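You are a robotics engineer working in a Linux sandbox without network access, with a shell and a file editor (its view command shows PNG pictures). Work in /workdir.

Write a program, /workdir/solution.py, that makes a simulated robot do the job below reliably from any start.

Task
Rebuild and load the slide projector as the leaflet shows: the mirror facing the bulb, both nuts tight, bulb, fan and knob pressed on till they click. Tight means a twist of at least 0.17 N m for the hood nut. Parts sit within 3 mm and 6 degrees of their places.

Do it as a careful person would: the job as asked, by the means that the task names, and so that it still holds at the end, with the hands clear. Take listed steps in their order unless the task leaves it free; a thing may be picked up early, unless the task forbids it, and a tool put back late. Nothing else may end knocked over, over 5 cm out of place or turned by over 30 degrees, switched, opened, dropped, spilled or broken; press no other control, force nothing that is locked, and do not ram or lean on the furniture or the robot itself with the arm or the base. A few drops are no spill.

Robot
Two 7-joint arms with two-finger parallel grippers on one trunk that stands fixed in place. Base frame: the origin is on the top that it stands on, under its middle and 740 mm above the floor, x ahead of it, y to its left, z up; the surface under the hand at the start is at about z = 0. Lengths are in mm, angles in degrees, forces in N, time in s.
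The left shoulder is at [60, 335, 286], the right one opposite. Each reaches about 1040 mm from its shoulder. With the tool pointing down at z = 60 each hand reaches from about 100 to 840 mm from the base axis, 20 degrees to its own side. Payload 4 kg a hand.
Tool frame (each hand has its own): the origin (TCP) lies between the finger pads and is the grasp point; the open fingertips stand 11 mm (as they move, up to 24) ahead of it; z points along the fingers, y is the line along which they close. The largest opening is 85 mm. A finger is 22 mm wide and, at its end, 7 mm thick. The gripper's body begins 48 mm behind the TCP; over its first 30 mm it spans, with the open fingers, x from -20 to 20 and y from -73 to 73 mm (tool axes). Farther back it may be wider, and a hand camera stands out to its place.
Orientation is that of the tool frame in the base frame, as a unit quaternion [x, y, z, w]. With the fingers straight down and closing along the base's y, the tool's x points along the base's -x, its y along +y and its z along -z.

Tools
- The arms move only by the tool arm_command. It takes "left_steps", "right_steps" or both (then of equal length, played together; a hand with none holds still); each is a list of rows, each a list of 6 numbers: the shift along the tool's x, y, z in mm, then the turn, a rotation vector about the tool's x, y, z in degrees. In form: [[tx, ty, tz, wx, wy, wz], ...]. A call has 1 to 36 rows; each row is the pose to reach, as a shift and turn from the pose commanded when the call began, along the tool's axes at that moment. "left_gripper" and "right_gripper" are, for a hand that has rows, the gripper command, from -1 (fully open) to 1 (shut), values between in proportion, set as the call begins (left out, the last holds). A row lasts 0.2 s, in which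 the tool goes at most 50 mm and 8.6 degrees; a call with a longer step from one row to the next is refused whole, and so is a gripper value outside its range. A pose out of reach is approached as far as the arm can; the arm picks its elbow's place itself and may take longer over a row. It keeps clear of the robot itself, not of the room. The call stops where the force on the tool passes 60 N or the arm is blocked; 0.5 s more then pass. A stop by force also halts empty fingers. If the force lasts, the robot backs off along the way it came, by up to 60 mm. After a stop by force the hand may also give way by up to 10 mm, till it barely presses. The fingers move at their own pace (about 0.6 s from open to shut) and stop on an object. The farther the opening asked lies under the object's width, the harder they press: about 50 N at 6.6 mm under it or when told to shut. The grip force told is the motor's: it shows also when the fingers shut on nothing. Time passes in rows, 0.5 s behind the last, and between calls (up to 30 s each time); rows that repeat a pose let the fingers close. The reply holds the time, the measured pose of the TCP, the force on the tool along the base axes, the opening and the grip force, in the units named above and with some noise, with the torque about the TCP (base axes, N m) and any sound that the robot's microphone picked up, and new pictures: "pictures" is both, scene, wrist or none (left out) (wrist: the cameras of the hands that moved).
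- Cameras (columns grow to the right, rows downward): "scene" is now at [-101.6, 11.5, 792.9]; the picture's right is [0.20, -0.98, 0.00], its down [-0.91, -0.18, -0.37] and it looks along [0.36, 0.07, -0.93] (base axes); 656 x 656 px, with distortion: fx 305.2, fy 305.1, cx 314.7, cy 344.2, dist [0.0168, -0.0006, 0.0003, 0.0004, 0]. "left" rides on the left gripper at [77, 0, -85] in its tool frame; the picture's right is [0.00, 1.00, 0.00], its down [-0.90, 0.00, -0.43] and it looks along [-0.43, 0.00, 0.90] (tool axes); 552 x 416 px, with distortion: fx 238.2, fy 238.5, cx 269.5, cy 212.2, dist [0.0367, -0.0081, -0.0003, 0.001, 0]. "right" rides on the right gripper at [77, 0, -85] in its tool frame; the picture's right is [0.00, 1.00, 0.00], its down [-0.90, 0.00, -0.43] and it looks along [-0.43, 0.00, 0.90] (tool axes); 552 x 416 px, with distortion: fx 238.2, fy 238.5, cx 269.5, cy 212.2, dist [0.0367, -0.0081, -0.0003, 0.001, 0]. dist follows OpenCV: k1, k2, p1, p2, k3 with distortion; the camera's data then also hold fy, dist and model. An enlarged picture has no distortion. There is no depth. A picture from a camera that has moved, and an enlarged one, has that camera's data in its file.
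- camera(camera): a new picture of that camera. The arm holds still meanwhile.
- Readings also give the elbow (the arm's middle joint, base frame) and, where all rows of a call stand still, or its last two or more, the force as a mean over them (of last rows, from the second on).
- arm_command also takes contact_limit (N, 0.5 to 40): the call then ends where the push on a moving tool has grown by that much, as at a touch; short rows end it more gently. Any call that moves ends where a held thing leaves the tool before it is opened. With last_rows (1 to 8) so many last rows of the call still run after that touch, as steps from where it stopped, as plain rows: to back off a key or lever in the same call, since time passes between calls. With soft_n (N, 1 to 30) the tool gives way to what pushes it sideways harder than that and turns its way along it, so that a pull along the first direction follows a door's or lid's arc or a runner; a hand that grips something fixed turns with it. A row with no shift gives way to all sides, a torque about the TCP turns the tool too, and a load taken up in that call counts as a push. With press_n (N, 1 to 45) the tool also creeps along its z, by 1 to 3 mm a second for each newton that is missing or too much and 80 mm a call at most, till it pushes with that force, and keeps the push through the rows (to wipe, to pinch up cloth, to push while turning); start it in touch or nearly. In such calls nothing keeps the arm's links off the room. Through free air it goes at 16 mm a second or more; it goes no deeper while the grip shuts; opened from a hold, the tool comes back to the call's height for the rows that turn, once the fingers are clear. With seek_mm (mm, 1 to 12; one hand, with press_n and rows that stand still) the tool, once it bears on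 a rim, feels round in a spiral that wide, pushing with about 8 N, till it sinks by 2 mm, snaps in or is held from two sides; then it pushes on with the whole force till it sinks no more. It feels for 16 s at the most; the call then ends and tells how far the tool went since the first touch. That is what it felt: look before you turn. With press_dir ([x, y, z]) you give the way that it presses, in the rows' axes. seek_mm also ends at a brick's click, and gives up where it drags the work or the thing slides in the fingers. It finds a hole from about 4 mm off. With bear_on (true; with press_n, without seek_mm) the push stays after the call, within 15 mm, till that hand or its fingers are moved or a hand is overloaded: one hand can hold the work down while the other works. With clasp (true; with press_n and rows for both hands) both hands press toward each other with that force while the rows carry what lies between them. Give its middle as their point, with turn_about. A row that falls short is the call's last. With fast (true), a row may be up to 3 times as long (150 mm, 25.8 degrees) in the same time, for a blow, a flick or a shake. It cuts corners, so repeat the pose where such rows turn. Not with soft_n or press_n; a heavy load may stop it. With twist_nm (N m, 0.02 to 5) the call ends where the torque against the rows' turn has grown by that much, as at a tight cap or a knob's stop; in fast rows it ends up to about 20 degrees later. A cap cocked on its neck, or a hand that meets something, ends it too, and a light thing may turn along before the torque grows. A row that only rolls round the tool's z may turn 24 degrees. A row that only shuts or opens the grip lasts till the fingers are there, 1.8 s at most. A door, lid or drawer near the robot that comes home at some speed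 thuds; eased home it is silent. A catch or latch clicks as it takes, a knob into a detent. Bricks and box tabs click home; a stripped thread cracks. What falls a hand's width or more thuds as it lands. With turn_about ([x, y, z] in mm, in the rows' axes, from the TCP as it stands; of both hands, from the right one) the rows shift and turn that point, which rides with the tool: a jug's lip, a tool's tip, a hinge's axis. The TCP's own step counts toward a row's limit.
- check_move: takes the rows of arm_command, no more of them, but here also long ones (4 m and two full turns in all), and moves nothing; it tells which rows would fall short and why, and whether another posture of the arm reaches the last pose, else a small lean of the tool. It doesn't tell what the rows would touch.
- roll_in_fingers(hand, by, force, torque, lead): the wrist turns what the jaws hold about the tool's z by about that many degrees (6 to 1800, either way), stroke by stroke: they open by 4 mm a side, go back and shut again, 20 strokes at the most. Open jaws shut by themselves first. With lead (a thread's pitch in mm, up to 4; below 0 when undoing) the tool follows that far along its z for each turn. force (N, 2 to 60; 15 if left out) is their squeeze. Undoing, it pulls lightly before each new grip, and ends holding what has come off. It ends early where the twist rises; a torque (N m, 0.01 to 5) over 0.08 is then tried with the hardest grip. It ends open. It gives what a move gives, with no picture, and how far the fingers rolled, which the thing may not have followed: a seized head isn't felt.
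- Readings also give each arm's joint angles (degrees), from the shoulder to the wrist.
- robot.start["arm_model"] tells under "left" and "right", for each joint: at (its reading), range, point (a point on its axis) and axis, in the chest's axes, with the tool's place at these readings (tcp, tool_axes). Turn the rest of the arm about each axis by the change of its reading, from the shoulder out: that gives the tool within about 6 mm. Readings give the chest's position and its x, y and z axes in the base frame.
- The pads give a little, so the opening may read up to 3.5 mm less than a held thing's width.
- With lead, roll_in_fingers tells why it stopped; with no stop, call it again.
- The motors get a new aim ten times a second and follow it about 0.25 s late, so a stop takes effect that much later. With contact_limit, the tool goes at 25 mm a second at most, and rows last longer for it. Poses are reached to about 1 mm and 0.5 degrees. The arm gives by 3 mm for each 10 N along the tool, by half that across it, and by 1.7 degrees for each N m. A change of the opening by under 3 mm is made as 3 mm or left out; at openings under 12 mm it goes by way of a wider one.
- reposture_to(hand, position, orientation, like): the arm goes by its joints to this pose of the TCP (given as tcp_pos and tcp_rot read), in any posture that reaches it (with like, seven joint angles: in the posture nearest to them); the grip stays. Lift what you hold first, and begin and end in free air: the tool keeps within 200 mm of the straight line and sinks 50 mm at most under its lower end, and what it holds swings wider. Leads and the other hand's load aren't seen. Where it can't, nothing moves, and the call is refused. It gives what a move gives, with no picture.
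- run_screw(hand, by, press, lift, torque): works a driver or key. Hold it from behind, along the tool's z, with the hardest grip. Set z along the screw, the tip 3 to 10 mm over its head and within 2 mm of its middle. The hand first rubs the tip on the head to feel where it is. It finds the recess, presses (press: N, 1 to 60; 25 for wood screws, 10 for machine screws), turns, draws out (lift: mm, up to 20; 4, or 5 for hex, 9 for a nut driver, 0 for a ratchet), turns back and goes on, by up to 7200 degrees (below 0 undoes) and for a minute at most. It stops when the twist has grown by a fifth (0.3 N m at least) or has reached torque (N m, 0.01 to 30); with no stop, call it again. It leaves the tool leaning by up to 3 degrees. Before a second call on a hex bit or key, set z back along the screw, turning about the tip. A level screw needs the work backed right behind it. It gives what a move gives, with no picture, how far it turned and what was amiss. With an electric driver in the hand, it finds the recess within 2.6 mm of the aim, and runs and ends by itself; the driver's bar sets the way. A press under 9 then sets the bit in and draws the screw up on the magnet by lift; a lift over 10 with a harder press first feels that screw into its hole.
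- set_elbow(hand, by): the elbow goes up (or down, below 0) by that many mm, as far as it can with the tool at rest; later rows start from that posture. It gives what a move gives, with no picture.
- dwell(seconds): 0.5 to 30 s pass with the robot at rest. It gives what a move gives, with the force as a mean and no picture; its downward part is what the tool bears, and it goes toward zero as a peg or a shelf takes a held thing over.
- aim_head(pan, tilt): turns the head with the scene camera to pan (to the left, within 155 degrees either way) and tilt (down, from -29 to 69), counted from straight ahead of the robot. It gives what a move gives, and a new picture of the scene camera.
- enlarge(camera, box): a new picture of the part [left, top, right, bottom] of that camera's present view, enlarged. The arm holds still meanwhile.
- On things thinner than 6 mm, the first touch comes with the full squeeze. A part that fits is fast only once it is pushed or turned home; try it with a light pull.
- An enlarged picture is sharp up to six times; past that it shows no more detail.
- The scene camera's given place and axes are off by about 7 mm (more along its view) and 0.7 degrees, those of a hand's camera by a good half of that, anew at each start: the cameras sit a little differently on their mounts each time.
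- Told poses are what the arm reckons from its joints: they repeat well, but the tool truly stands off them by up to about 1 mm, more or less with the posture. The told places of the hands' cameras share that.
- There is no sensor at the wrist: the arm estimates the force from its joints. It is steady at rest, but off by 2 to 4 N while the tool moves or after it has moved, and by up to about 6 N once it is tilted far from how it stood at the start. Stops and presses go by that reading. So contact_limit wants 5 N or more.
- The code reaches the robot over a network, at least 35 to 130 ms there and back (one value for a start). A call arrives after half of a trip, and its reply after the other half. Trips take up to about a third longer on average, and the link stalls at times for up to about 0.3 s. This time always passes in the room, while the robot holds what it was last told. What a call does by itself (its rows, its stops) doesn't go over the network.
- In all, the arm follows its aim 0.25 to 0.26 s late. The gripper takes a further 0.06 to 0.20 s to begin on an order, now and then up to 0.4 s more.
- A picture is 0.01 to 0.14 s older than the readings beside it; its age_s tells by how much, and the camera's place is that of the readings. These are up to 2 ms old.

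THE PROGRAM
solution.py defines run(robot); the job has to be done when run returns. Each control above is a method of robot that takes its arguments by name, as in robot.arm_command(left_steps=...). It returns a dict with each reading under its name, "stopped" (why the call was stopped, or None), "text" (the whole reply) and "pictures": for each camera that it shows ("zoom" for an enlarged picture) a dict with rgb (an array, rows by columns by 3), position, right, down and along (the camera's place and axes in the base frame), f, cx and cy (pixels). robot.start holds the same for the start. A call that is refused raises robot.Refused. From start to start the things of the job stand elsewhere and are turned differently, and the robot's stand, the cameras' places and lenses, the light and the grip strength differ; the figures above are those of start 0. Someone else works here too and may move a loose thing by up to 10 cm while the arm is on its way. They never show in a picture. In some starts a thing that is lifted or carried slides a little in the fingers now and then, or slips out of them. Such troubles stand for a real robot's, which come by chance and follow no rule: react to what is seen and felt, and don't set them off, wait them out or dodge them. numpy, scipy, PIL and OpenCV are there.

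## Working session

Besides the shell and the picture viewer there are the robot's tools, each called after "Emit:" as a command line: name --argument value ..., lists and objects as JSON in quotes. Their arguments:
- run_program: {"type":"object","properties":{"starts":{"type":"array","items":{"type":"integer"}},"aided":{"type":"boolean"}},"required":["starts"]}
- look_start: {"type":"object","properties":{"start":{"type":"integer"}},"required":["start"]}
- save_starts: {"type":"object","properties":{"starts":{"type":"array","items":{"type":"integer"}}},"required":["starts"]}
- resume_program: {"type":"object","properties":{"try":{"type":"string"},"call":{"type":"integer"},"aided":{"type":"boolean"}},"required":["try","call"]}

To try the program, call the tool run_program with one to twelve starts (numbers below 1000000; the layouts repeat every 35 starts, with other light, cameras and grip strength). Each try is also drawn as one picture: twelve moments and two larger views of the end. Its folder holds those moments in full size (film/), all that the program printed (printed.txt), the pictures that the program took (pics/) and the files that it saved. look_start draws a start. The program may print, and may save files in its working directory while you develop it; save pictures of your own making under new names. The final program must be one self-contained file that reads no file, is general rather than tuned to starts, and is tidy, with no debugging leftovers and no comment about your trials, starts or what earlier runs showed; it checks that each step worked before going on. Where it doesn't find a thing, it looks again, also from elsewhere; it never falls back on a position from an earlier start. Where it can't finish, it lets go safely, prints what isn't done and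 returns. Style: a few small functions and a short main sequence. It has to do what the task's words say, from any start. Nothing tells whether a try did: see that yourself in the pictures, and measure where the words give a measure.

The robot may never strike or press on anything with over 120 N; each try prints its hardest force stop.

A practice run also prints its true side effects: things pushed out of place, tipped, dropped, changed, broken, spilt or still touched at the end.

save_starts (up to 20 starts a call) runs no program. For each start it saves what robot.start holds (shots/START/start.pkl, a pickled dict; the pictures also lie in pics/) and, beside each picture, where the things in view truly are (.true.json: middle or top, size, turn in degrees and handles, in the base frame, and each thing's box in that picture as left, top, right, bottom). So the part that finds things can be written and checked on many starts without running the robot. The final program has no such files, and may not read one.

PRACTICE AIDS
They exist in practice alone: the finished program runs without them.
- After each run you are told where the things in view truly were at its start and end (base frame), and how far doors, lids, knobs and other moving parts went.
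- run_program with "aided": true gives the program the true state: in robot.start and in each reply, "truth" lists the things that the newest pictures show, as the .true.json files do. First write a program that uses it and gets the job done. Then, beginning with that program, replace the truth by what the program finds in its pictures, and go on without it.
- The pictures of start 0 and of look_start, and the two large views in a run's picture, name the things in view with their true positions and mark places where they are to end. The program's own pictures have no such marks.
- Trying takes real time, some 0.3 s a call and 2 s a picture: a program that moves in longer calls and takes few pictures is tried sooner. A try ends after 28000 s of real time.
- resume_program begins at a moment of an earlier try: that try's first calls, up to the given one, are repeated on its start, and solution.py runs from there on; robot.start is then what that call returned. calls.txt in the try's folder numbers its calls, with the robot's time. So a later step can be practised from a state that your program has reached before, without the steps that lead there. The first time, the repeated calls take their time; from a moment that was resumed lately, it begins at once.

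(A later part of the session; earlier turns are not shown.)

```bash
cd /workdir; ./sm 039_start714 039_start716 | cut -c1-1100; W=420 ./lg 039_start714 "^gap rear nut" v | grep -v "^match\|^marks\|^truth" | sed -n 1,34p
```

```text
039_start714  L1.33 L1.19 #79| fan:l6 g0.6 p16:0.5 p30:-0.6! #102| bulb:l1* g0.8 L1.25 bulb:l8 g-0.3 p16:1.4 p30:0.0! #154| mirr:r33 g-0.5 i0.97 #174| REV[] rear:l18 g-0.5 i1.08 #204| heat:l18 g0.0 p16:-0.0 #223| fron:l18 g-0.6 i1.13 #240| REV[] hood:l1 <<hood it slipped out of the fingers []>> L1.22 hood:l5 <<hood it slipped out of the fingers []>> L1.19 hood:l9 <<hood the body is not where it was ['body']>> L1.30 L1.24 hood:l1 g-0.0 i1.11 #328| rear:l4 <<rear nut the rear nut is not in the fingers ['rear nut']>> L1.49 L1.39 rear:r6 g7.4 <<rear nut the right arm did not get there: it fell short []>> L1.36 <<rear nut the right arm did not get there: it fell short []>> L1.38 <<rear nut the right arm did not get there: it fell short []>> L1.40 <<rear nut the right arm did not get there: it fell short []>> L1.38 <<rear nut the right arm did not get there: it fell short []>> L1.35 <<rear nut the right arm did not get there: it fell short []>> L1.36 <<rear nut the right arm did not get there: it fell short []>> L1.40 <<rear nut the right arm did not get there: it fell short []>> L1.39 <<r
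039_start716  L1.27 L1.24 #80| fan:r0 g0.8 p16:0.2 p30:0.2 p40:-1.0! #104| bulb:r8 g-0.7 p16:0.3 p30:-0.7! #128| mirr:r33 g0.4 i0.96 #148| REV[] rear:r18 g0.2 i0.76 #174| heat:r15 g2.8 p16:-0.7 #194| fron:l18 g-0.9 i1.00 #213| REV[] hood:r5 g0.3 i1.02 #239| rear:r2 g5.5 T0.0 #265| fron:r2 g5.7 T-0.0 #291| knob:r2 g1.5 p16:0.7 p30:-0.0! #313| lens:l4 g0.8 p8:0.8 #335| maga:r2* g0.9 L1.31 maga:r0 g0.6 i1.26 #374| whit:l9 g-0.2 i0.98 #394| blue:l0 g-0.7 i1.21 #412| yell:r6 g0.1 i1.02 #432| gree:l0 g-0.5 i0.94 #451| red:r11 g9.0 g16.0 g10.6 p16:16.6 <<red slide the red slide does not go home ['body']>> L0.97 L0.85 red:r11 g-0.4 i0.92 #520| oran:l1 g0.9 i0.96 #540| REV[] REV[] #561|
gap rear nut 7.46 [0.02 0.1 7.46] False 
 #369 t=935.0 right 3 [0. 0. 0. 0. 0. 0.] {'right_gripper': 0.25} -> [126.2, 192.4, 137.1] F[-1.0, 1.8, 1.0] o31.2 q[ 54 51 -15 77 -28 71 -57] 
 #370 t=937.0 right 7 [-29.2 0.3 -34.3 0. -0. -0. ] -> [126.2, 192.3, 182.6] F[-1.0, 1.5, -3.2] o31.2 q[ 54 47 -15 75 -28 76 -60] 
 #371 t=941.9 right 20 [-62.8 1. -54.7 -31.3 31.9 -86. ] {'right_gripper': 0.19} -> [113.6, 193.0, 264.9] F[-0.6, 2.6, -1.3] o34.3 q[ 71 34 -24 71 13 78 -9] 
 #372 t=944.7 right 16 [ 0.2 0.1 113.3 0.1 0.1 -0.3] {'contact_limit': 10} -> [114.0, 193.4, 213.1] F[-0.9, 2.0, 0.6] o34.3 q[ 71 36 -23 77 14 70 -10] ['right hand out of reach, approached as far as the arm can: row 8 (row 8: the arm would meet the other arm; short by 9.0 mm and 0.0 degrees)']
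trouble rear nut the right arm did not get there: it fell short [] 
 #373 t=946.0 right 3 [0. 0. 0. 0. 0. 0.] {'right_gripper': 0.02} -> [113.9, 193.5, 213.3] F[-1.3, 1.5, 1.3] o41.3 q[ 71 36 -23 77 14 70 -10] 
 #374 t=947.0 right 2 [-0. 0. -6.7 -0. -0. 0. ] -> [113.9, 193.3, 219.9] F[0.0, 3.5, -3.8] o41.3 q[ 71 36 -23 76 14 71 -10] 
 #375 t=949.7 right 9 [-13.8 23.8 -51.2 -0. 0.2 -29.6] {'right_gripper': -1.0} -> [136.0, 177.4, 271.1] F[-1.6, 2.3, -1.5] o85.0 q[ 64 33 -31 73 17 78 20] 
 #376 t=951.7 right 7 [-23. 13.3 -1.6 0.4 0. -29.8] {'right_gripper': -1.0} -> [157.6, 161.6, 273.2] F[-2.2, 2.3, -0.9] o85.0 q[ 57 33 -38 75 20 79 50] 
 #378 t=954.4 right 10 [-54.9 -61.5 48. -7.8 29.2 29. ] {'right_gripper': -1.0} -> [166.0, 79.5, 225.1] F[-0.4, 0.2, 0.0] o85.0 q[ 16 18 -51 119 -18 31 65] 
 #380 t=957.1 right 10 [41. 10.3 -4.2 8.5 -4.1 42.3] {'right_gripper': -1.0} -> [161.6, 114.8, 249.3] F[0.2, 1.9, -0.5] o85.0 q[ 29 22 -38 104 -21 48 24] 
 #381 t=959.5 right 9 [ 39. -21.2 0.4 -0.1 -11.2 46.5] {'right_gripper': -1.0} -> [154.6, 153.7, 268.4] F[0.3, 1.4, -1.0] o85.0 q[ 45 29 -24 86 -21 68 -27] 
 #382 t=961.9 right 9 [ 10.9 -36.4 2.9 -9.1 -4.3 39.2] {'right_gripper': -1.0} -> [147.3, 190.0, 277.9] F[-0.3, 1.5, -0.6] o85.0 q[ 57 38 -13 66 -21 85 -71] 
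locate rear nut 1.36 1.51 [113.4 194. 108.1 -0.2 -0.2 -5.2] [66]
 #384 t=969.3 right 13 [-13.2 0.2 10.7 -7. 14.7 -44.4] {'right_gripper': 0.19} -> [130.2, 191.7, 275.9] F[-2.9, 1.3, -1.0] o34.3 q[ 64 35 -19 68 -3 81 -40] 
 #385 t=972.3 right 12 [ -9.5 -9.3 14.6 -13. 6.3 -45.4] {'right_gripper': 0.19} -> [114.0, 192.8, 264.8] F[0.7, 2.1, -0.4] o34.3 q[ 70 34 -26 71 14 78 -10] 
 #386 t=975.1 right 16 [ -0.4 0.5 113.2 -0.3 -0.3 -0.3] {'contact_limit': 10} -> [114.4, 193.0, 209.1] F[-0.5, 1.7, 1.8] o34.3 q[ 70 36 -25 77 15 70 -11] ['right hand out of reach, approached as far as the arm can: row 8 (row 8: the arm would meet the other arm; short by 5.0 mm and 0.0 degrees)']
trouble rear nut the right arm did not get there: it fell short [] 
 #387 t=976.5 right 3 [0. 0. 0. 0. 0. 0.] {'right_gripper': 0.02} -> [114.3, 192.9, 208.9] F[-1.0, 1.8, 2.1] o41.3 q[ 70 36 -25 77 15 70 -11] 
 #388 t=977.5 right 2 [ -0. -0. -11.1 -0. 0. -0. ] -> [114.3, 192.5, 220.4] F[-0.9, 2.9, -1.9] o41.7 q[ 70 36 -25 76 15 71 -11] 
 #389 t=980.0 right 8 [-13.5 23.5 -51.6 -0.1 0.2 -29.8] {'right_gripper': -1.0} -> [136.4, 177.6, 271.5] F[0.1, 2.4, -2.0] o84.6 q[ 63 33 -33 73 18 79 20] 
 #390 t=982.1 right 7 [-23.5 12.4 -2.3 0.1 -0. -29.3] {'right_gripper': -1.0} -> [156.9, 161.7, 274.3] F[-2.1, 3.6, -1.3] o84.6 q[ 56 33 -40 75 21 79 48] 
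 #392 t=984.8 right 10 [-55.5 -61.7 48.2 -7.6 29.5 29. ] {'right_gripper': -1.0} -> [165.6, 78.3, 225.6] F[2.3, 2.3, -1.4] o84.6 q[ 14 18 -54 119 -16 31 63] 
 #394 t=987.6 right 10 [39.4 10.1 -4. 8.2 -3.8 40.5] {'right_gripper': -1.0} -> [161.7, 112.1, 248.3] F[1.5, -0.4, -0.3] o84.6 q[ 27 22 -40 106 -20 47 25] 
 #395 t=990.1 right 10 [ 43.3 -22.2 0.4 -0.3 -12.4 49.7] {'right_gripper': -1.0} -> [154.5, 155.1, 270.1] F[2.4, 2.9, -0.2] o84.6 q[ 45 30 -25 85 -20 69 -30] 
 #396 t=992.5 right 9 [ 9.1 -34.9 2.7 -8.6 -3.5 37.6] {'right_gripper': -1.0} -> [147.3, 188.9, 279.8] F[0.7, 3.4, -1.2] o84.6 q[ 57 38 -15 67 -20 85 -72] 
locate rear nut 1.38 1.59 [113.2 194. 107.8 -0.1 -0.1 -5.1] [67]
 #398 t=1000.1 right 13 [-13.2 -0.3 11. -7. 14.4 -44.5] {'right_gripper': 0.19} -> [130.5, 191.0, 277.2] F[-1.0, 3.5, 0.2] o34.3 q[ 63 35 -21 68 -3 81 -41] 
 #399 t=1003.0 right 12 [ -9.1 -9.7 16. -13.3 6.2 -45.5] {'right_gripper': 0.19} -> [113.5, 193.1, 264.3] F[-1.2, 1.9, -0.4] o34.3 q[ 70 34 -26 71 15 78 -10] 
 #400 t=1005.9 right 16 [ -0.2 0.2 112.7 0.1 -0.1 -0.1] {'contact_limit': 10} -> [113.5, 193.0, 211.1] F[-2.1, 2.2, 1.2] o34.3 q[ 70 36 -26 77 16 70 -12] ['right hand out of reach, approached as far as the arm can: row 8 (row 8: the arm would meet the other arm; short by 7.0 mm and 0.0 degrees)']
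trouble rear nut the right arm did not get there: it fell short [] 
 #401 t=1007.3 right 3 [0. 0. 0. 0. 0. 0.] {'right_gripper': 0.02} -> [113.5, 193.0, 211.1] F[-2.3, 1.5, -0.1] o41.3 q[ 69 36 -26 77 16 70 -11] 
 #402 t=1008.3 right 2 [-0. -0.1 -8.9 -0. 0. -0. ] -> [113.5, 193.5, 220.1] F[-0.3, -1.0, -1.2] o41.3 q[ 69 36 -26 76 16 71 -11] 
```

```bash
cd /workdir; wc -l src/*.py; cat src/f_job.py
```

```text
   95 src/a_geo.py
  217 src/b_shapes.py
  266 src/c_vision.py
  357 src/d_things.py
  168 src/e_arms.py
  442 src/f_job.py
   25 src/g_main.py
   99 src/z_dev.py
 1669 total


# ---------------------------------------------------------------- looking

NUDGES = [shift(*nudge) for nudge in [(0, 0), *3.6 * circle(6), *2 * circle(6)[:, ::-1]]]


class Lookout:
    """The two arms, moving their cameras over the table."""

    def __init__(self, robot):
        self.arms, self.table = (Arm(robot, 'left', 1), Arm(robot, 'right', -1)), Table()

    def load(self, arm):
        return [thing for thing in self.table.known() if thing.base is arm]

    def go(self, arm, goal, **options):
        """Swing one arm to goal, or as near above it as is clear, with the other one out of its way."""
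        relief = self.table.relief(self.arms)
        for each in self.arms:
            if each is not arm or arm.twisted(110) and not self.load(arm):
                each.park(relief)
        load = [apply(part.local, np.r_[part.shape.corners, part.shape.scatter(600)[0]]) for part in self.load(arm)]
        arm.swing(goal, relief, load, min([45] + [part.pace for part in self.load(arm)]), **options)

    def survey(self):
        """Pictures of the whole table from both hands, from slightly different places each time."""
        pictures = []
        for arm in self.arms:
            own = []
            for x, y, yaw in ((380, 450, 90), (380, 30, 90), (330, 200, 0)):
                tool = down(180 + yaw * arm.side, 9)
                eye = [x, y * arm.side, 500] + RANDOM.uniform(-25, 25, 3) * [1, 1, 0]
                self.go(arm, at(eye - apply(tool, CAMERA[:3, 3]), tool), opening=85)
                own += [arm.enlarge([left, 0, left + 331, 250]) for left in (0, 221)]
            if arm.mat is None:
                arm.mat = mat_tone(own)
            pictures += own
        return pictures

    def views(self, arm, point, distance, turns, tilts, relief):
        """Reachable poses from which the camera sees point above the fingers, each with its strain."""
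        way, found = point - shoulder(arm.side), []
        for turned, tilt in itertools.product(turns, tilts):
            tool = down(np.degrees(np.arctan2(way[1], way[0])) + 180 + turned, tilt)
            tool = at(point - apply(tool @ CAMERA, [0, -.34 * distance, .94 * distance]), tool)
            strain = arm.strain(tool, 85, relief)
            if strain < np.inf and relief.clearance(apply(tool, hand_points(85)), 15) > 15:
                sight = np.linspace(point, apply(tool, CAMERA[:3, 3]), 60)[5:]
                found.append((strain + 5 * (relief.clearance(sight, 0) < 0), tool))
        return found

    def look_round(self, point, distance, but=()):
        """Pictures of what lies round a point, from three sides."""
        relief = self.table.relief([*self.arms, *but])
        choices = {arm: self.views(arm, point, distance, range(-120, 121, 30), (-30, -15, 0, 15, 30), relief) for arm in self.arms}
        arm = max(choices, key=lambda arm: sum(1 / 9 + (strain < 6) for strain, _ in choices[arm]) + 6 * (arm.off(arm.rest) > 20))
        if len(choices[arm]) < 3:
            return self.look_round(point, distance + 50, but) if distance < 420 else self.survey()
        pictures, seen = [], [np.array([0, 0, -9])]
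        for _ in range(3):
            _, tool = max(choices[arm], key=lambda view: min(.7, *(norm(view[1][:3, 2] - way) for way in seen))
                          - view[0] / 25 - arm.off(view[1]) / 1000)
            self.go(arm, tool, opening=85)
            pictures.append(arm.enlarge([104, 0, 435, 250]))
            seen.append(tool[:3, 2])
        return pictures

    def calibrate(self, arm):
        """Find how the camera sits on its hand, from views all round the projector's body. Tells whether that worked."""
        body, pictures, relief = self.table.body, [], self.table.relief([])
        for turned, distance, tilt in ((-100, 400, 10), (-100, 250, -10), (0, 330, 25), (0, 250, 0), (100, 250, 10), (100, 400, -10)):
            views = self.views(arm, apply(body.pose, [0, 0, 50]), distance, [turned], [tilt, -tilt, tilt + 15, tilt - 15], relief)
            for _, tool in views[:1]:
                self.go(arm, tool)
                pictures.append(arm.enlarge([104, 0, 435, 250]))
        share, eye, pose = best(fit_camera(body.pose @ flip, pictures) for flip in EITHER_WAY)
        log('calibrate', arm.name, len(pictures), share, untwist(inv(CAMERA) @ eye), pose)  #dev
        if share > .45 and len(pictures) > 2:
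            arm.eye = eye
            body.put(pose)
        return arm.eye is eye

    def get_ready(self):
        """Calibrate the cameras and find all things."""
        table = self.table
        for arm in self.arms:
            arm.reposture(arm.rest)
        for _ in range(3):
            pictures = self.survey()
            table.measure_mat(pictures)
            for thing in (table.body, table.leaflet):
                thing.put(table.find(thing, pictures)[1])
            if all(self.calibrate(arm) for arm in self.arms[::-1]):
                break
        else:
            raise Trouble('the projector is not clearly seen')
        table.take_stock(pictures, table.loose[1:])
        for thing in table.loose:
            if thing.local is None:
                self.locate(thing, pictures, needed=bool(thing.grips) or thing in table.racks)
        for thing in (table.mirror, table.hood):
            self.locate(thing, trust=0)

    def locate(self, thing, overview=None, trust=TRUST, needed=True):
        """Find a thing anew, by a close look where it should be or where a look at the whole table shows it."""
        aim, distance = None if thing.local is None else thing.middle, 230 + np.ptp(thing.shape.corners) / 2
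        for least in (.8, .7, .7, .6, .5):
            pictures = self.look_round(aim, distance, [thing]) if aim is not None else overview or self.survey()
            merit, pose = self.table.find(thing, pictures, bool(thing.grips))
            seen, overview = apply(pose, thing.shape.corners.mean(0)), None
            away = np.inf if aim is None else norm(seen - aim)
            log('locate', thing.name, merit, away, pose, pictures=pictures, shape=thing.shape, pose=pose)  #dev
            if away < 90 and self.table.accept(thing, merit, pose, pictures, least, trust):
                return
            aim = seen if merit > .55 or merit > .3 and away > 15 else None
        if needed:
            raise Trouble(f'the {thing.name} is not to be seen', thing)

    def refit(self, thing, picture):
        """Correct the pose of a thing by a picture from close by."""
        self.table.expect([picture], [thing])
        shape = self.table.figure(thing)
        merit, pose = best(judge(shape, nudge @ thing.pose, [picture], [4, 4, .5, .1, .1, 6], (6, 4, 3, 2, 1.5, 1)) for nudge in NUDGES[:7])
        log('refit', thing.name, merit, pose[:3, 3] - thing.pose[:3, 3], untwist(pose @ inv(thing.pose))[3:], picture=picture, shape=shape, pose=pose)  #dev
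        if merit < .5:
            raise Trouble(f'the {thing.name} is not where it was', thing)
        thing.put(pose, thing.base)

    def pin(self, thing, pictures, rise=1):
        """Correct the pose of the body, the magazine or a rack by close pictures, first with all that is joined to it."""
        root = thing.base or thing
        self.table.expect(pictures, [root])
        start, figure = at([*root.pose[:2, 3], 0], root.pose), self.table.figure(root)
        fits = [level(figure, start @ nudge, pictures, rise) for nudge in NUDGES]
        merit, pose = best((share - norm((pose - start)[:3, 3]) / 30, pose) for share, pose in fits)
        log('there', root.name, merit, untwist(inv(start) @ pose)[[0, 1, 2, 5]])  #dev
        if merit < .25:
            raise Trouble(f'the {root.name} is not where it was', root)
        root.put(pose)
        if thing.base:
            thing.local = min(self.table.seats[thing].local @ EITHER_WAY, key=lambda way: norm(way - thing.local))
        for picture in pictures:
            picture.expect([other.shape.moved(other.pose) for other in self.table.known() if other is not thing])
        share, pose = level(thing.shape, thing.pose, pictures, rise)
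        log('pin', thing.name, share, untwist(inv(thing.pose) @ pose)[[0, 1, 2, 5]], pictures=pictures, shape=thing.shape, pose=pose)  #dev
        thing.put(pose, thing.base)

    def sight(self, arm, grip, part, seat):
        """See how the part sits in the fingers, where it may have slid or turned, and where its seat is."""
        if not grip.holds(arm.opening):
            raise Trouble('it slipped out of the fingers')
        picture = arm.enlarge([117, 105, 422, 335])
        self.table.expect([picture], [part])
        merit, pose = fit_held(part, arm.pose @ shift(z=fingertip(grip.width) - 5), picture)
        log('held', part.name, merit, untwist(inv(arm.pose) @ pose @ inv(part.local)), picture=picture, shape=part.shape, pose=pose)  #dev
        if merit < .38:
            raise Trouble('it does not show in the fingers')
        part.put(pose, arm)
        truth(part, arm)  #dev
        if seat.base:
            self.pin(seat.base, [picture], 1 if seat.upright else .03)

    def inspect(self, arm, part):
        """See that a part just let go is in its seat."""
        self.go(arm, shift(z=25) @ arm.pose)
        picture = arm.enlarge([117, 80, 422, 310])
        self.table.expect([picture], [part])
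        merit, _ = judge(part.shape, part.pose, [picture], [1, 1, 1, .5, .5, .5], (2, 1.5, 1, .7))
        log('inspect', part.name, merit, (_ - part.pose)[:3, 3], picture=picture, shape=part.shape, pose=_)  #dev
        truth(part, arm)  #dev
        if merit < .5:
            raise Trouble(f'the {part.name} does not show in its place', self.table.body)


def fit_held(part, pads, picture):
    """The merit and the pose of the best match for a part between the pads, looking farther afield if need be."""
    def fit(x, z, turned, doubt):
        start = twist([x, 0, z, 0, turned, 0]) @ held
        step, share = align(part.shape, [picture], lambda step, picture: picture.view @ pads @ twist(step) @ start,
                            [1.5, .5, 1.5, 1, 3, 1], (2, 1.5, 1, .7))
        pose, change = pads @ twist(step) @ start, untwist(twist(step) @ start @ inv(held))
        doubt += norm(change / np.repeat([80, 250], 3))
        return share + likeness(part.shape, pose[None], [picture], 300, True)[0] / 2 - doubt, pose

    held = inv(pads) @ part.pose
    fits = [fit(*-pads[2, [0, 2]] * slid, turned, .1 * bool(turned)) for slid in (0, 2.5, 5, 8, 11) for turned in (0, 6, -6, 13, -13)]
    if best(fits)[0] < .85:
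        fits += [fit(*change, .15) for change in RANDOM.normal(size=(200, 3)) * [6, 6, 18]]
    return best(fits)


def fit_camera(pose, pictures):
    """The share of edges found, the camera's pose on its hand and the body's pose that explain pictures of the body."""
    eye = CAMERA
    for shape, reaches in ((BASE + FITTINGS, (20, 14, 10, 7, 5, 3)), (FITTINGS, (3, 2, 1.5, 1.2, 1.2))):
        x, share = align(shape, pictures, lambda x, picture: inv(picture.tool @ eye @ twist(x[:6])) @ pose @ twist([*x[6:9], 0, 0, x[9]]),
                         [3, 3, 10, .5, .5, .5, 10, 10, 1, 3], reaches)
        eye, pose = eye @ twist(x[:6]), pose @ twist([*x[6:9], 0, 0, x[9]])
    return share, eye, pose


# ---------------------------------------------------------------- taking and placing

DETOUR, HOPELESS = 5, 60
PUSHES = grips(0, 20, (0, 22), (0, 15, -15), range(0, 360, 30)) + grips(0, 5, (0, 22), (90, -90), range(0, 360, 30))


class Fitter(Lookout):
    """The two arms, putting parts in their seats."""

    def __init__(self, robot):
        super().__init__(robot)
        self.misses, self.source = Counter(), None

    def strains(self, part, pose, relief, spare):
        """For each arm, grip and spin, the strain of holding the part at pose with the fingers open by spare."""
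        return np.array([[[arm.strain(pose @ spin @ grip.tool, grip.opening(spare), relief) for spin in part.spins]
                          for grip in part.grips] for arm in self.arms])

    def plan(self, part):
        """The first leg of a part's easiest way to its seat, if there is one: arm, grip, seat to go to and the spin at both ends."""
        relief, home = self.table.relief([part]), self.table.seats[part]
        seats, gaps = [home], [home.short] if home.upright else [home.short, home.entry]
        costs = np.array([[grip.cost + 3 * self.misses[arm, grip] ** 2 for grip in part.grips] for arm in self.arms])
        first = self.strains(part, part.pose, relief, WIDE) + costs[..., None]
        onward = np.max([self.strains(part, home.pose(gap), relief, LOOSE) for gap in gaps], 0, keepdims=True)
        if first.min() < HOPELESS and (first.min(2) + onward[0].min(2)).min() > DETOUR + 5:
            seats += self.table.stops(part, relief)
            there = np.array([self.strains(part, stop.pose(), relief, WIDE) for stop in seats[1:]]).reshape(-1, *first.shape)
            for _ in range(3):
                further = (there.min(3) + costs + onward.min((0, 3))).min((1, 2))
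                onward = np.r_[onward[:1], there + DETOUR + further[:, None, None, None]]
        total = first.min(2) + onward.min(3)
        seat, arm, grip = np.unravel_index(total.argmin(), total.shape)
        log('plan', part.name, total.min(), first[arm, grip].min(), self.arms[arm].name, grip, seat and (getattr(seats[seat].base, 'name', ''), untwist(seats[seat].pose()).round()))  #dev
        if total.min() < HOPELESS:
            return (self.arms[arm], part.grips[grip], seats[seat],
                    part.spins[first[arm, grip].argmin()], part.spins[onward[seat, arm, grip].argmin()])

    def take(self, arm, grip, part, spin):
        """Look closely at a part, and pick it up."""
        self.go(arm, part.pose @ spin @ grip.tool @ shift(z=-100), opening=grip.opening(WIDE))
        root = part.base if part.base in self.table.racks else part
        self.refit(root, arm.look(apply(root.pose, self.table.figure(root).corners)))
        tool = part.pose @ spin @ grip.tool
        start = tool @ shift(*tool[2, :3] * [25, 0, 25])
        self.go(arm, start)
        arm.creep(start)
        if arm.feel(tool, 8, 5) and arm.off(tool) > 3:
            raise Trouble(f'the fingers met something beside the {part.name}', root)
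        arm.grip(0)
        if not grip.holds(arm.opening):
            raise Trouble(f'the {part.name} is not in the fingers', root)
        seat, base, pose = self.table.seats[part], part.base, part.pose
        held, self.source = inv(arm.pose) @ pose @ spin, arm.pose
        part.base, part.local = arm, shift(y=-(held @ grip.tool)[1, 3]) @ held
        if arm.feel((shift(*seat.way * seat.entry) if base is seat.base else shift(z=30)) @ arm.pose, 14, 3):
            part.fast = True
            arm.move(self.source)
            self.let_go(arm, part, grip.opening(LOOSE), pose, base)
            raise Trouble(f'the {part.name} is stuck', self.table.body)

    def insert(self, arm, grip, part, seat, spin):
        """Bring the held part to a seat by sight and lead it in, feeling round where it lands on a rim."""
        def tool(gap, aside=0):
            return seat.pose(gap) @ spin @ inv(part.local) @ shift(x=aside)

        entry, clicks = seat.entry, arm.clicks
        self.go(arm, shift(z=35) @ tool(entry))
        self.sight(arm, grip, part, seat)
        for aside in (0, 1.3, -1.3):
            turned = norm(untwist(grip.tool @ part.local)[3:])
            if turned > 10 and arm.strain(tool(seat.short), grip.opening(LOOSE), self.table.relief([part])) == np.inf:
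                raise Trouble('it has turned too far in the fingers')
            arm.creep(shift(z=10) @ tool(entry))
            self.sight(arm, grip, part, seat)
            arm.creep(tool(entry, aside))
            arm.feel(tool(seat.short - seat.force, aside), seat.force)
            sank = seat.gap(part.pose) < seat.entered - 1 or arm.seek(-seat.way)
            gap, part.fast = seat.gap(part.pose), seat.finish == 'click' and arm.clicks > clicks
            log('gap', part.name, gap, (inv(seat.pose()) @ part.pose)[:3, 3], part.fast)  #dev
            entered = seat.short - 7 < gap < (seat.entered if sank else seat.short + 2) and norm((part.pose - seat.pose(gap))[:3, 3]) < 6
            if part.fast or entered or arm.feel(shift(*seat.way * (entry - gap)) @ arm.pose, 14, 5):
                return self.let_go(arm, part, grip.opening(LOOSE), seat.landing(gap), seat.base)
        raise Trouble(f'the {part.name} does not go in', *filter(None, [seat.base]))

    def let_go(self, arm, part, opening, pose, base=None):
        part.put(pose, base)
        arm.grip(opening)
        arm.reach(shift(z=45) @ arm.pose, step=8)

    def carry(self, part):
        """Take a part to its seat, or to a stop on its way there."""
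        leg = self.plan(part)
        if leg is None:
            return self.drag(part)
        arm, grip, seat, spin, last_spin = leg
        self.misses[arm, grip] += 1
        self.take(arm, grip, part, spin)
        self.insert(arm, grip, part, seat, last_spin)
        self.misses[arm, grip] -= 1
        if seat.base is None:
            self.locate(part)
        elif seat.holds(part) and not part.fast:
            self.inspect(arm, part)

    def easiest(self, part, frame, ways):
        """The arm and the pose of its tool for the least awkward of these grips, which are given in a frame on the part."""
        relief = self.table.relief([part])
        costs = {arm: (arm.off(arm.rest) < 20) + 4 * self.misses[arm, part] ** 2 for arm in self.arms}
        options = [(arm.strain(frame @ grip.tool, grip.opening(WIDE), relief) + costs[arm], arm, frame @ grip.tool)
                   for arm in self.arms for grip in ways]
        strain, arm, tool = min(options, key=lambda option: option[0])
        if strain == np.inf:
            raise Trouble(f'the {part.name} is out of reach', self.table.body)
        return arm, tool

    def drag(self, part):
        """Draw a loose part that can't be taken where it lies to a better spot close by, with shut fingers on its top."""
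        def awkward(way):
            blocked = min(relief.clearance(points + way[:3, 3] * share, 0) for share in (.3, .6, 1)) < -2
            strain = self.strains(part, way @ part.pose, relief, WIDE).min() + arm.strain(way @ tool, 0, relief)
            return 100 * blocked + min(strain, HOPELESS) - relief.room(apply(way, points)).min() / 10 + RANDOM.uniform(0, 8)

        self.misses.clear()
        if part.base is not None:
            raise Trouble(f'the {part.name} is out of reach', self.table.body)
        relief, points = self.table.relief([part]), apply(part.pose, part.shape.scatter(400)[0])
        top = max(points, key=lambda point: point[2] - norm((point - part.middle)[:2]) / 3)
        arm, tool = self.easiest(part, at(top), grips(0, 5, (0, 22), LEANS, range(0, 360, 30)))
        way = min((shift(*way) for way in 45 * circle(12)), key=awkward)
        log('drag', part.name, arm.name, tool, way)  #dev
        self.go(arm, shift(z=15) @ tool, opening=0)
        arm.feel(shift(z=-15) @ tool, 6)
        arm.move(way @ arm.pose, step=3, press_n=6, press_dir=(-arm.pose[2, :3]).tolist())
        arm.reach(shift(z=60) @ arm.pose, step=8)
        self.locate(part)

    def press(self, part):
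        """Push a part home with shut fingers, harder each time till it clicks or is there."""
        seat = self.table.seats[part]
        arm, tool = self.easiest(part, part.pose @ shift(z=part.shape.corners[:, 2].max()), PUSHES)
        self.misses[arm, part] += 1
        before, clicks, start = seat.gap(part.pose), arm.clicks, shift(*seat.way * 16) @ tool
        self.go(arm, shift(z=45) @ start, opening=0)
        arm.creep(start)
        for force, step in ((16, 2), (30, 2), (40, 5))[:3 if seat.finish else 1] if seat.upright else ((8, 2), (13, 2)):
            arm.feel(shift(*seat.way * -(before + force)) @ tool, force, step)
            gap = before + (arm.pose - tool)[:3, 3] @ seat.way
            log('press', force, gap, arm.clicks - clicks)  #dev
            if arm.clicks > clicks or gap < 1.5 and seat.finish != 'click':
                break
        part.fast = arm.clicks > clicks or abs(gap) < 2 and seat.finish != 'click'
        part.put(seat.pose(gap * (gap > 2 and not part.fast)), seat.base)
        arm.reach(start, shift(z=15) @ start, step=10)
        if gap < -5 or not seat.holds(part):
            raise Trouble(f'the {part.name} does not go home', self.table.body)

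    def tighten(self, nut):
        """Run a nut down its stud till it is tight, centring the hand anew for each spell of turning."""
        seat = self.table.seats[nut]
        arm, tool = self.easiest(nut, seat.pose(), grips(24.5, 11, (6.5, 30), [0], range(0, 360, 15)))
        gap, start = seat.gap(nut.pose), shift(z=20) @ tool
        self.go(arm, start, opening=34)
        arm.creep(start)
        for _ in range(5):
            arm.creep(at(tool[:3, 3], arm.pose))
            arm.call('roll_in_fingers', hand=arm.name, by=1800, force=15, torque=.24, lead=PITCH)
            gap -= arm.reply['fingers rolled'] / 360 * PITCH
            if arm.reply['stopped']:
                break
        log('tighten', gap, arm.reply['stopped'])  #dev
        nut.fast = 'torque asked' in str(arm.reply['stopped']) and gap < 3
        nut.put(seat.pose(0 if nut.fast else max(gap, 0)), seat.base)
        arm.reach(shift(z=30) @ arm.pose, step=8)
        if not nut.fast:
            raise Trouble(f'the {nut.name} is not tight')

    def free_hands(self):
        """Set down what a hand still holds where it came from, and raise both hands."""
        for arm in self.arms:
            for part in self.load(arm):
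                if arm.opening > 1:
                    with suppress(Trouble):
                        self.go(arm, self.source)
                    with suppress(Trouble):
                        arm.feel(at([*arm.pose[:2, 3], 0], arm.pose), 8)
                part.put(shift(z=-self.table.relief([part]).clearance(apply(part.pose, part.shape.corners), 0)) @ part.pose)
            if arm.off(arm.rest) > 20:
                arm.grip(min(max(arm.opening + 7, 12.5), 85))
                arm.move(shift(z=np.clip(220 - arm.pose[2, 3], 1, 150)) @ arm.pose, step=15)

    def install(self, *parts):
        for part in parts:
            self.bring_home(part)

    def bring_home(self, part, doubtful=()):
        """Bring a part into its seat for good, looking again and trying anew after each mishap."""
        seat, presses = self.table.seats[part], 0
        for _ in range(20):
            try:
                if doubtful:
                    self.free_hands()
                    for thing in dict.fromkeys(doubtful):
                        self.locate(thing)
                    doubtful = ()
                if seat.holds(part):
                    return
                if part.base is not seat.base or presses == 2:
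                    presses = 0
                    self.carry(part)
                elif seat.finish == 'twist':
                    self.tighten(part)
                else:
                    presses += 1
                    self.press(part)
            except Trouble as trouble:
                print(f'{part.name}: {trouble}')
                log('trouble', part.name, trouble, [thing.name for thing in trouble.things])  #dev
                doubtful = *trouble.things, part
        raise Trouble(f'the {part.name} is not in its place')

    def review(self, *parts):
        """Look over parts that were put in, and put right what has come out or stands the wrong way round."""
        for _ in range(2):
            pictures = self.look_round(np.mean([part.middle for part in parts], 0), 280)
            with suppress(Trouble):
                self.pin(self.table.seats[parts[-1]].base, pictures)
            doubtful = [part for part in parts if not self.table.confirm(part, pictures)]
            log('review', [part.name for part in doubtful], pictures=pictures)  #dev
            if not doubtful:
                return
            for part in doubtful:
                self.bring_home(part, [self.table.body, part])

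    def stand_down(self):
        with suppress(Trouble):
            self.free_hands()
        for arm in self.arms:
            with suppress(Trouble):
                arm.park(self.table.relief(self.arms))
```

```bash
cd /workdir; cat src/e_arms.py src/g_main.py; cat x1.py; cat x4.py
```

```text
# ---------------------------------------------------------------- the arms

class Arm:
    """One arm, with its gripper and its camera."""

    def __init__(self, robot, name, side):
        self.robot, self.name, self.side, self.eye, self.mat = robot, name, side, CAMERA, None
        self.rest = at([300, 600 * side, 400], down(180 + 48 * side))
        self.clicks = 0
        self.read(robot.start)

    def read(self, reply):
        position, rotation, self.opening, self.angles = (
            np.array(reply[f'{self.name}_{key}']) for key in ('tcp_pos', 'tcp_rot', 'opening', 'joint angles'))
        self.pose, self.reply = shift(*position), reply
        self.pose[:3, :3] = Rotation.from_quat(rotation).as_matrix()
        self.clicks += any(line.startswith('heard') and ('snap' in line or 'click' in line) for line in reply['text'].splitlines())

    def call(self, control, **arguments):
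        try:
            self.read(getattr(self.robot, control)(**arguments))
        except self.robot.Refused as refusal:
            raise Trouble(f'{control} was refused: {refusal}')

    def reposture(self, pose):
        self.call('reposture_to', hand=self.name, position=pose[:3, 3].tolist(), like=joints(self.side, pose).clip(-170, 170).tolist(),
                  orientation=Rotation.from_matrix(pose[:3, :3]).as_quat().tolist())

    def rows(self, rows, opening=None, **options):
        """Play rows. Gives the reason if they were stopped."""
        if opening is not None:
            options[f'{self.name}_gripper'] = float(np.clip(1 - opening / 42.5, -1, 1))
        self.call('arm_command', **{f'{self.name}_steps': np.array(rows).tolist()}, **options)
        if 'left the tool' in str(self.reply['stopped']):
            raise Trouble('it slipped out of the fingers')
        return self.reply['stopped']

    def move(self, *poses, step=45, **options):
        """Go through poses on straight lines, sinking slowly near the table. Gives the reason if the arm stopped on the way."""
        path = [self.pose]
        for pose in poses:
            start, way = path[-1], untwist(inv(path[-1]) @ pose)
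            count = int(max(norm(way[:3]) / step, norm(way[3:]) / 8, (start - pose)[2, 3] / 12 * (pose[2, 3] < 220))) + 1
            path += [start @ twist(way * (i + 1) / count) for i in range(count)]
        for i in range(1, len(path), 35):
            rows = [untwist(inv(self.pose) @ pose) for pose in path[i:i + 35]]
            if self.rows(rows + rows[-1:], **options):
                return self.reply['stopped']
            if self.off(path[i:i + 35][-1]) > 8:
                return 'it fell short'

    def off(self, pose):
        """How far the tool is from pose, in mm or degrees."""
        return abs(untwist(inv(pose) @ self.pose)).max()

    def reach(self, *poses, **options):
        """Like move, where nothing should be in the way."""
        reason = self.move(*poses, **options)
        if reason:
            raise Trouble(f'the {self.name} arm did not get there: {reason}')

    def creep(self, *poses):
        """Like reach, slowly, among things."""
        self.reach(*poses, step=8, contact_limit=10)

    def feel(self, pose, force, step=2):
        """Go toward pose in one call, till the push has grown by force. Tells whether it did."""
        return self.move(pose, step=max(step, norm(pose[:3, 3] - self.pose[:3, 3]) / 34), contact_limit=force)

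    def seek(self, way):
        """Feel round for the hole under a part that bears on a rim, and push it in along way. Tells whether it sank."""
        return 'it sank' in str(self.rows([np.zeros(6)] * 2, press_n=11, seek_mm=4, press_dir=(way @ self.pose[:3, :3]).tolist()))

    def grip(self, opening):
        self.rows([np.zeros(6)] * 3, opening)

    def raise_elbow(self):
        sag = UPPER_ARM * np.diff(np.cos(np.radians([self.angles[1], joints(self.side, self.pose)[1]])))[0]
        if sag > 25:
            self.call('set_elbow', hand=self.name, by=float(sag - 4))

    def route(self, goal, relief, points, step):
        """Poses that take points of the hand straight up, then low over all things to goal, or as near above it as is clear."""
        def clear(T):
            return T[2, 3] + max(15 - relief.clearance(apply(T, points), 15), 0)

        ends = [at([*T[:2, 3], clear(T)], T) for T in (self.pose, goal)]
        angles = np.array([joints(self.side, T)[4:] for T in ends])
        angles[0, 2] += 360 * round((self.angles[6] - angles[0, 2]) / 360)
        x, y, z = (np.array(ends)[:, :3, 3] - shoulder(self.side)).T
        count = 3 * int(max(1.15 * norm(np.diff([x, y, z])) / step, np.ptp(angles, axis=0).max() / 7)) + 4
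        angles = np.linspace(*angles.clip([-90, 12, -170], [90, 114, 170]), count)
        heading, radius, z = np.linspace(*np.c_[np.arctan2(y, x), np.hypot(x, y), z], count).T
        sweep = np.linspace(-.5, .5, count) * min(np.ptp(heading), 2.5)
        radius = np.maximum(radius * np.cos(sweep[0]) / np.cos(sweep), np.minimum(radius, 330))
        places, end = np.c_[radius * np.cos(heading), radius * np.sin(heading), z] + shoulder(self.side), ends[1][:3, 3]
        for _ in range(3):
            heights = maximum_filter1d([clear(tool_at(self.side, *pair)) for pair in zip(places, angles)], 7)
            places[:, 2] = np.minimum(np.maximum.accumulate(heights), np.maximum.accumulate(heights[::-1])[::-1])
            last = tool_at(self.side, end, angles[-1])
            end = end + [0, 0, clear(last) - last[2, 3]]
        path = [tool_at(self.side, *pair) for pair in (*zip(places[::3], angles[::3]), (end, angles[-1]))]
        return np.array_split([ends[0], *path], int(np.ptp(angles, axis=0).max() / 60) + 1)

    def swing(self, goal, relief, load=(), step=45, **options):
        """Follow the route to goal, piece by piece, since the elbow sinks aside as the wrist turns."""
        points = np.vstack([hand_points(int(max(self.opening, options.get('opening', 0)))), *load])
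        for piece in self.route(goal, relief, points, step):
            self.raise_elbow()
            way = [self.pose, *piece]
            reason = self.move(*piece, step=step, **options)
            if reason:
                self.move(*way[max(np.argmin([self.off(pose) for pose in way]) - 1, 0)::-1], step=step)
                raise Trouble(f'the {self.name} arm did not get there: {reason}')
        self.raise_elbow()

    def twisted(self, limit):
        """Whether the upper arm or the wrist has wound away from its usual posture by more than limit."""
        return abs(self.angles - joints(self.side, self.pose))[[2, 4, 5, 6]].max() > limit

    def park(self, relief):
        """Go to the resting place, into the usual posture; by the joints, from higher up, if there is no other way."""
        if self.off(self.rest) > 20:
            try:
                self.swing(self.rest, relief)
            except Trouble:
                self.move(at([*self.pose[:2, 3], 350], self.pose))
        if self.off(self.rest) > 20 or self.twisted(45):
            self.reposture(self.rest)

    def enlarge(self, box):
        return Picture(self.robot.enlarge(camera=self.name, box=[int(side) for side in box])['pictures']['zoom'], self)

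    def look(self, points):
        """An enlarged picture that shows these points."""
        seen = apply(inv(self.pose @ self.eye), points)
        pixels = seen[:, :2] / np.maximum(seen[:, 2:], 1) * 238 + [270, 212]
        size = np.array([552, 416])
        half = size / 2 * np.clip((np.ptp(pixels, axis=0) / size).max() + .08, .25, .8)
        middle = np.clip((pixels.min(0) + pixels.max(0)) / 2, half, size - half)
        return self.enlarge([*(middle - half), *(middle + half)])

    def strain(self, tool, opening, relief):
        """How awkward it is to lower the hand to this pose; infinite where it can't be done."""
        if abs(tool[2, 1]) > .6 or tool[2, 2] > -.35 or tool[2, 3] - abs(tool[2, 1]) * opening / 2 < 0:
            return np.inf
        own, hand = shoulder(self.side)[:2], np.linspace(*apply(tool, [[0, 0, -HAND], [0, 0, -90]])[:, :2], 10)
        links = np.r_[np.linspace(own, hand[0], 30), hand]
        room = min(norm(links - MAST, axis=1).min() - 85, norm(hand - own, axis=1).min() - 120,
                   norm(np.r_[links, links - 100 * tool[:2, 2]] - own * [1, -1], axis=1).min() - 125)
        if room < -25 or not 252 < norm(wrist(self.side, tool)) < 727:
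            return np.inf
        points = apply(tool, hand_points(int(opening)))
        tight = sum(relief.clearance(points, margin) < -1.5 for margin in relief.MARGINS)
        if tight == len(relief.MARGINS):
            return np.inf
        raised = shift(z=max(60, 30 - relief.clearance(points, 19))) @ tool
        spans = [norm(wrist(self.side, T)) for T in (tool, raised)]
        swivel, bend, roll = np.transpose([joints(self.side, T)[4:] for T in (tool, raised)])
        bent = (np.sin(np.radians(bend)) * np.cos(np.radians(swivel))).min()
        if max(spans) > 727 or bent < .1 or bend.max() > 114:
            return np.inf
        lean = np.degrees(np.arccos(min(-tool[2, 2], 1)))
        return ((0, .5, 1.5, 4, 8)[tight] + lean / 40 + lean ** 2 / 900 + 12 * abs(tool[2, 1])
                + max(abs(roll[0]) - 100, 0) / 15 + abs(roll[0]) / 200 + 30 * (abs(roll).max() > 166) + 12 * max(.35 - bent, 0)
                + max(60 - room, 0) / 15 + max(-room, 0) / 2 + max(280 - min(spans), 0) / 30 + max(max(spans) - 680, 0) / 30)


# ---------------------------------------------------------------- the job

def rebuild(fitter):
    """The leaflet's steps, in their order."""
    table = fitter.table
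    fitter.install(table.fan, table.bulb, table.mirror)
    fitter.review(table.mirror)
    fitter.install(*table.optics)
    fitter.review(*table.optics)
    fitter.install(table.hood, *table.nuts, table.knob, table.lens, table.magazine, *table.slides)
    fitter.review(table.magazine, *table.slides)
    fitter.review(table.knob, table.lens)


def run(robot):
    fitter = Fitter(robot)
    try:
        fitter.get_ready()
        rebuild(fitter)
    except Trouble as trouble:
        left = [part.name for part, seat in fitter.table.seats.items() if not seat.holds(part)]
        print(f'Stopped, as {trouble}. Not done: {", ".join(left)}.')
    fitter.stand_down()
RESUME = None
DROPS = 0
_Fitter = Fitter
class Fitter(_Fitter):
    def __init__(self, robot):
        super().__init__(Spy(robot)); _N['bench'] = self
        self.dice = np.random.default_rng(int(abs(robot.start['left_tcp_pos'][0]) * 10 + abs(robot.start['right_tcp_pos'][1]) * 1000)); self.dropped = set()

    def get_ready(self):
        if RESUME: return restore(self, pickle.load(open(RESUME, 'rb')))
        super().get_ready(); checkpoint(self, 'ready')

    def bring_home(self, part, doubtful=()):
        n = _N['calls']
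        super().bring_home(part, doubtful)
        if _N['calls'] > n: checkpoint(self, part.name.replace(' ', '_'))

    def insert(self, arm, grip, part, seat, spin):
        if self.dice.random() < DROPS and part not in self.dropped:
            self.dropped.add(part)
            a, b = arm.pose, seat.pose(seat.entry + 35) @ spin @ inv(part.local); u = self.dice.uniform(.05, 1)
            self.go(arm, at(a[:3, 3] * (1 - u) + b[:3, 3] * u, a if u < .5 else b))
            arm.grip(min(grip.width + 20, 85)); arm.grip(0); log('DROP', part.name, u, part.pose)
            raise Trouble('it slipped out of the fingers (practice)')
        return super().insert(arm, grip, part, seat, spin)

_run = run
def run(robot):
    try: _run(robot)
    except Exception:
        log(traceback.format_exc()); checkpoint(_N['bench'], 'crash'); raise
    log('==== end', 'call', _N['calls'], 'cpu', time.process_time())

RESUME = '/workdir/runs/035_start36/state_rear_nut.pkl'
def rebuild(fitter):
    t = fitter.table
    fitter.install(t.nuts[1], t.knob, t.lens)
    fitter.review(t.knob, t.lens)
```

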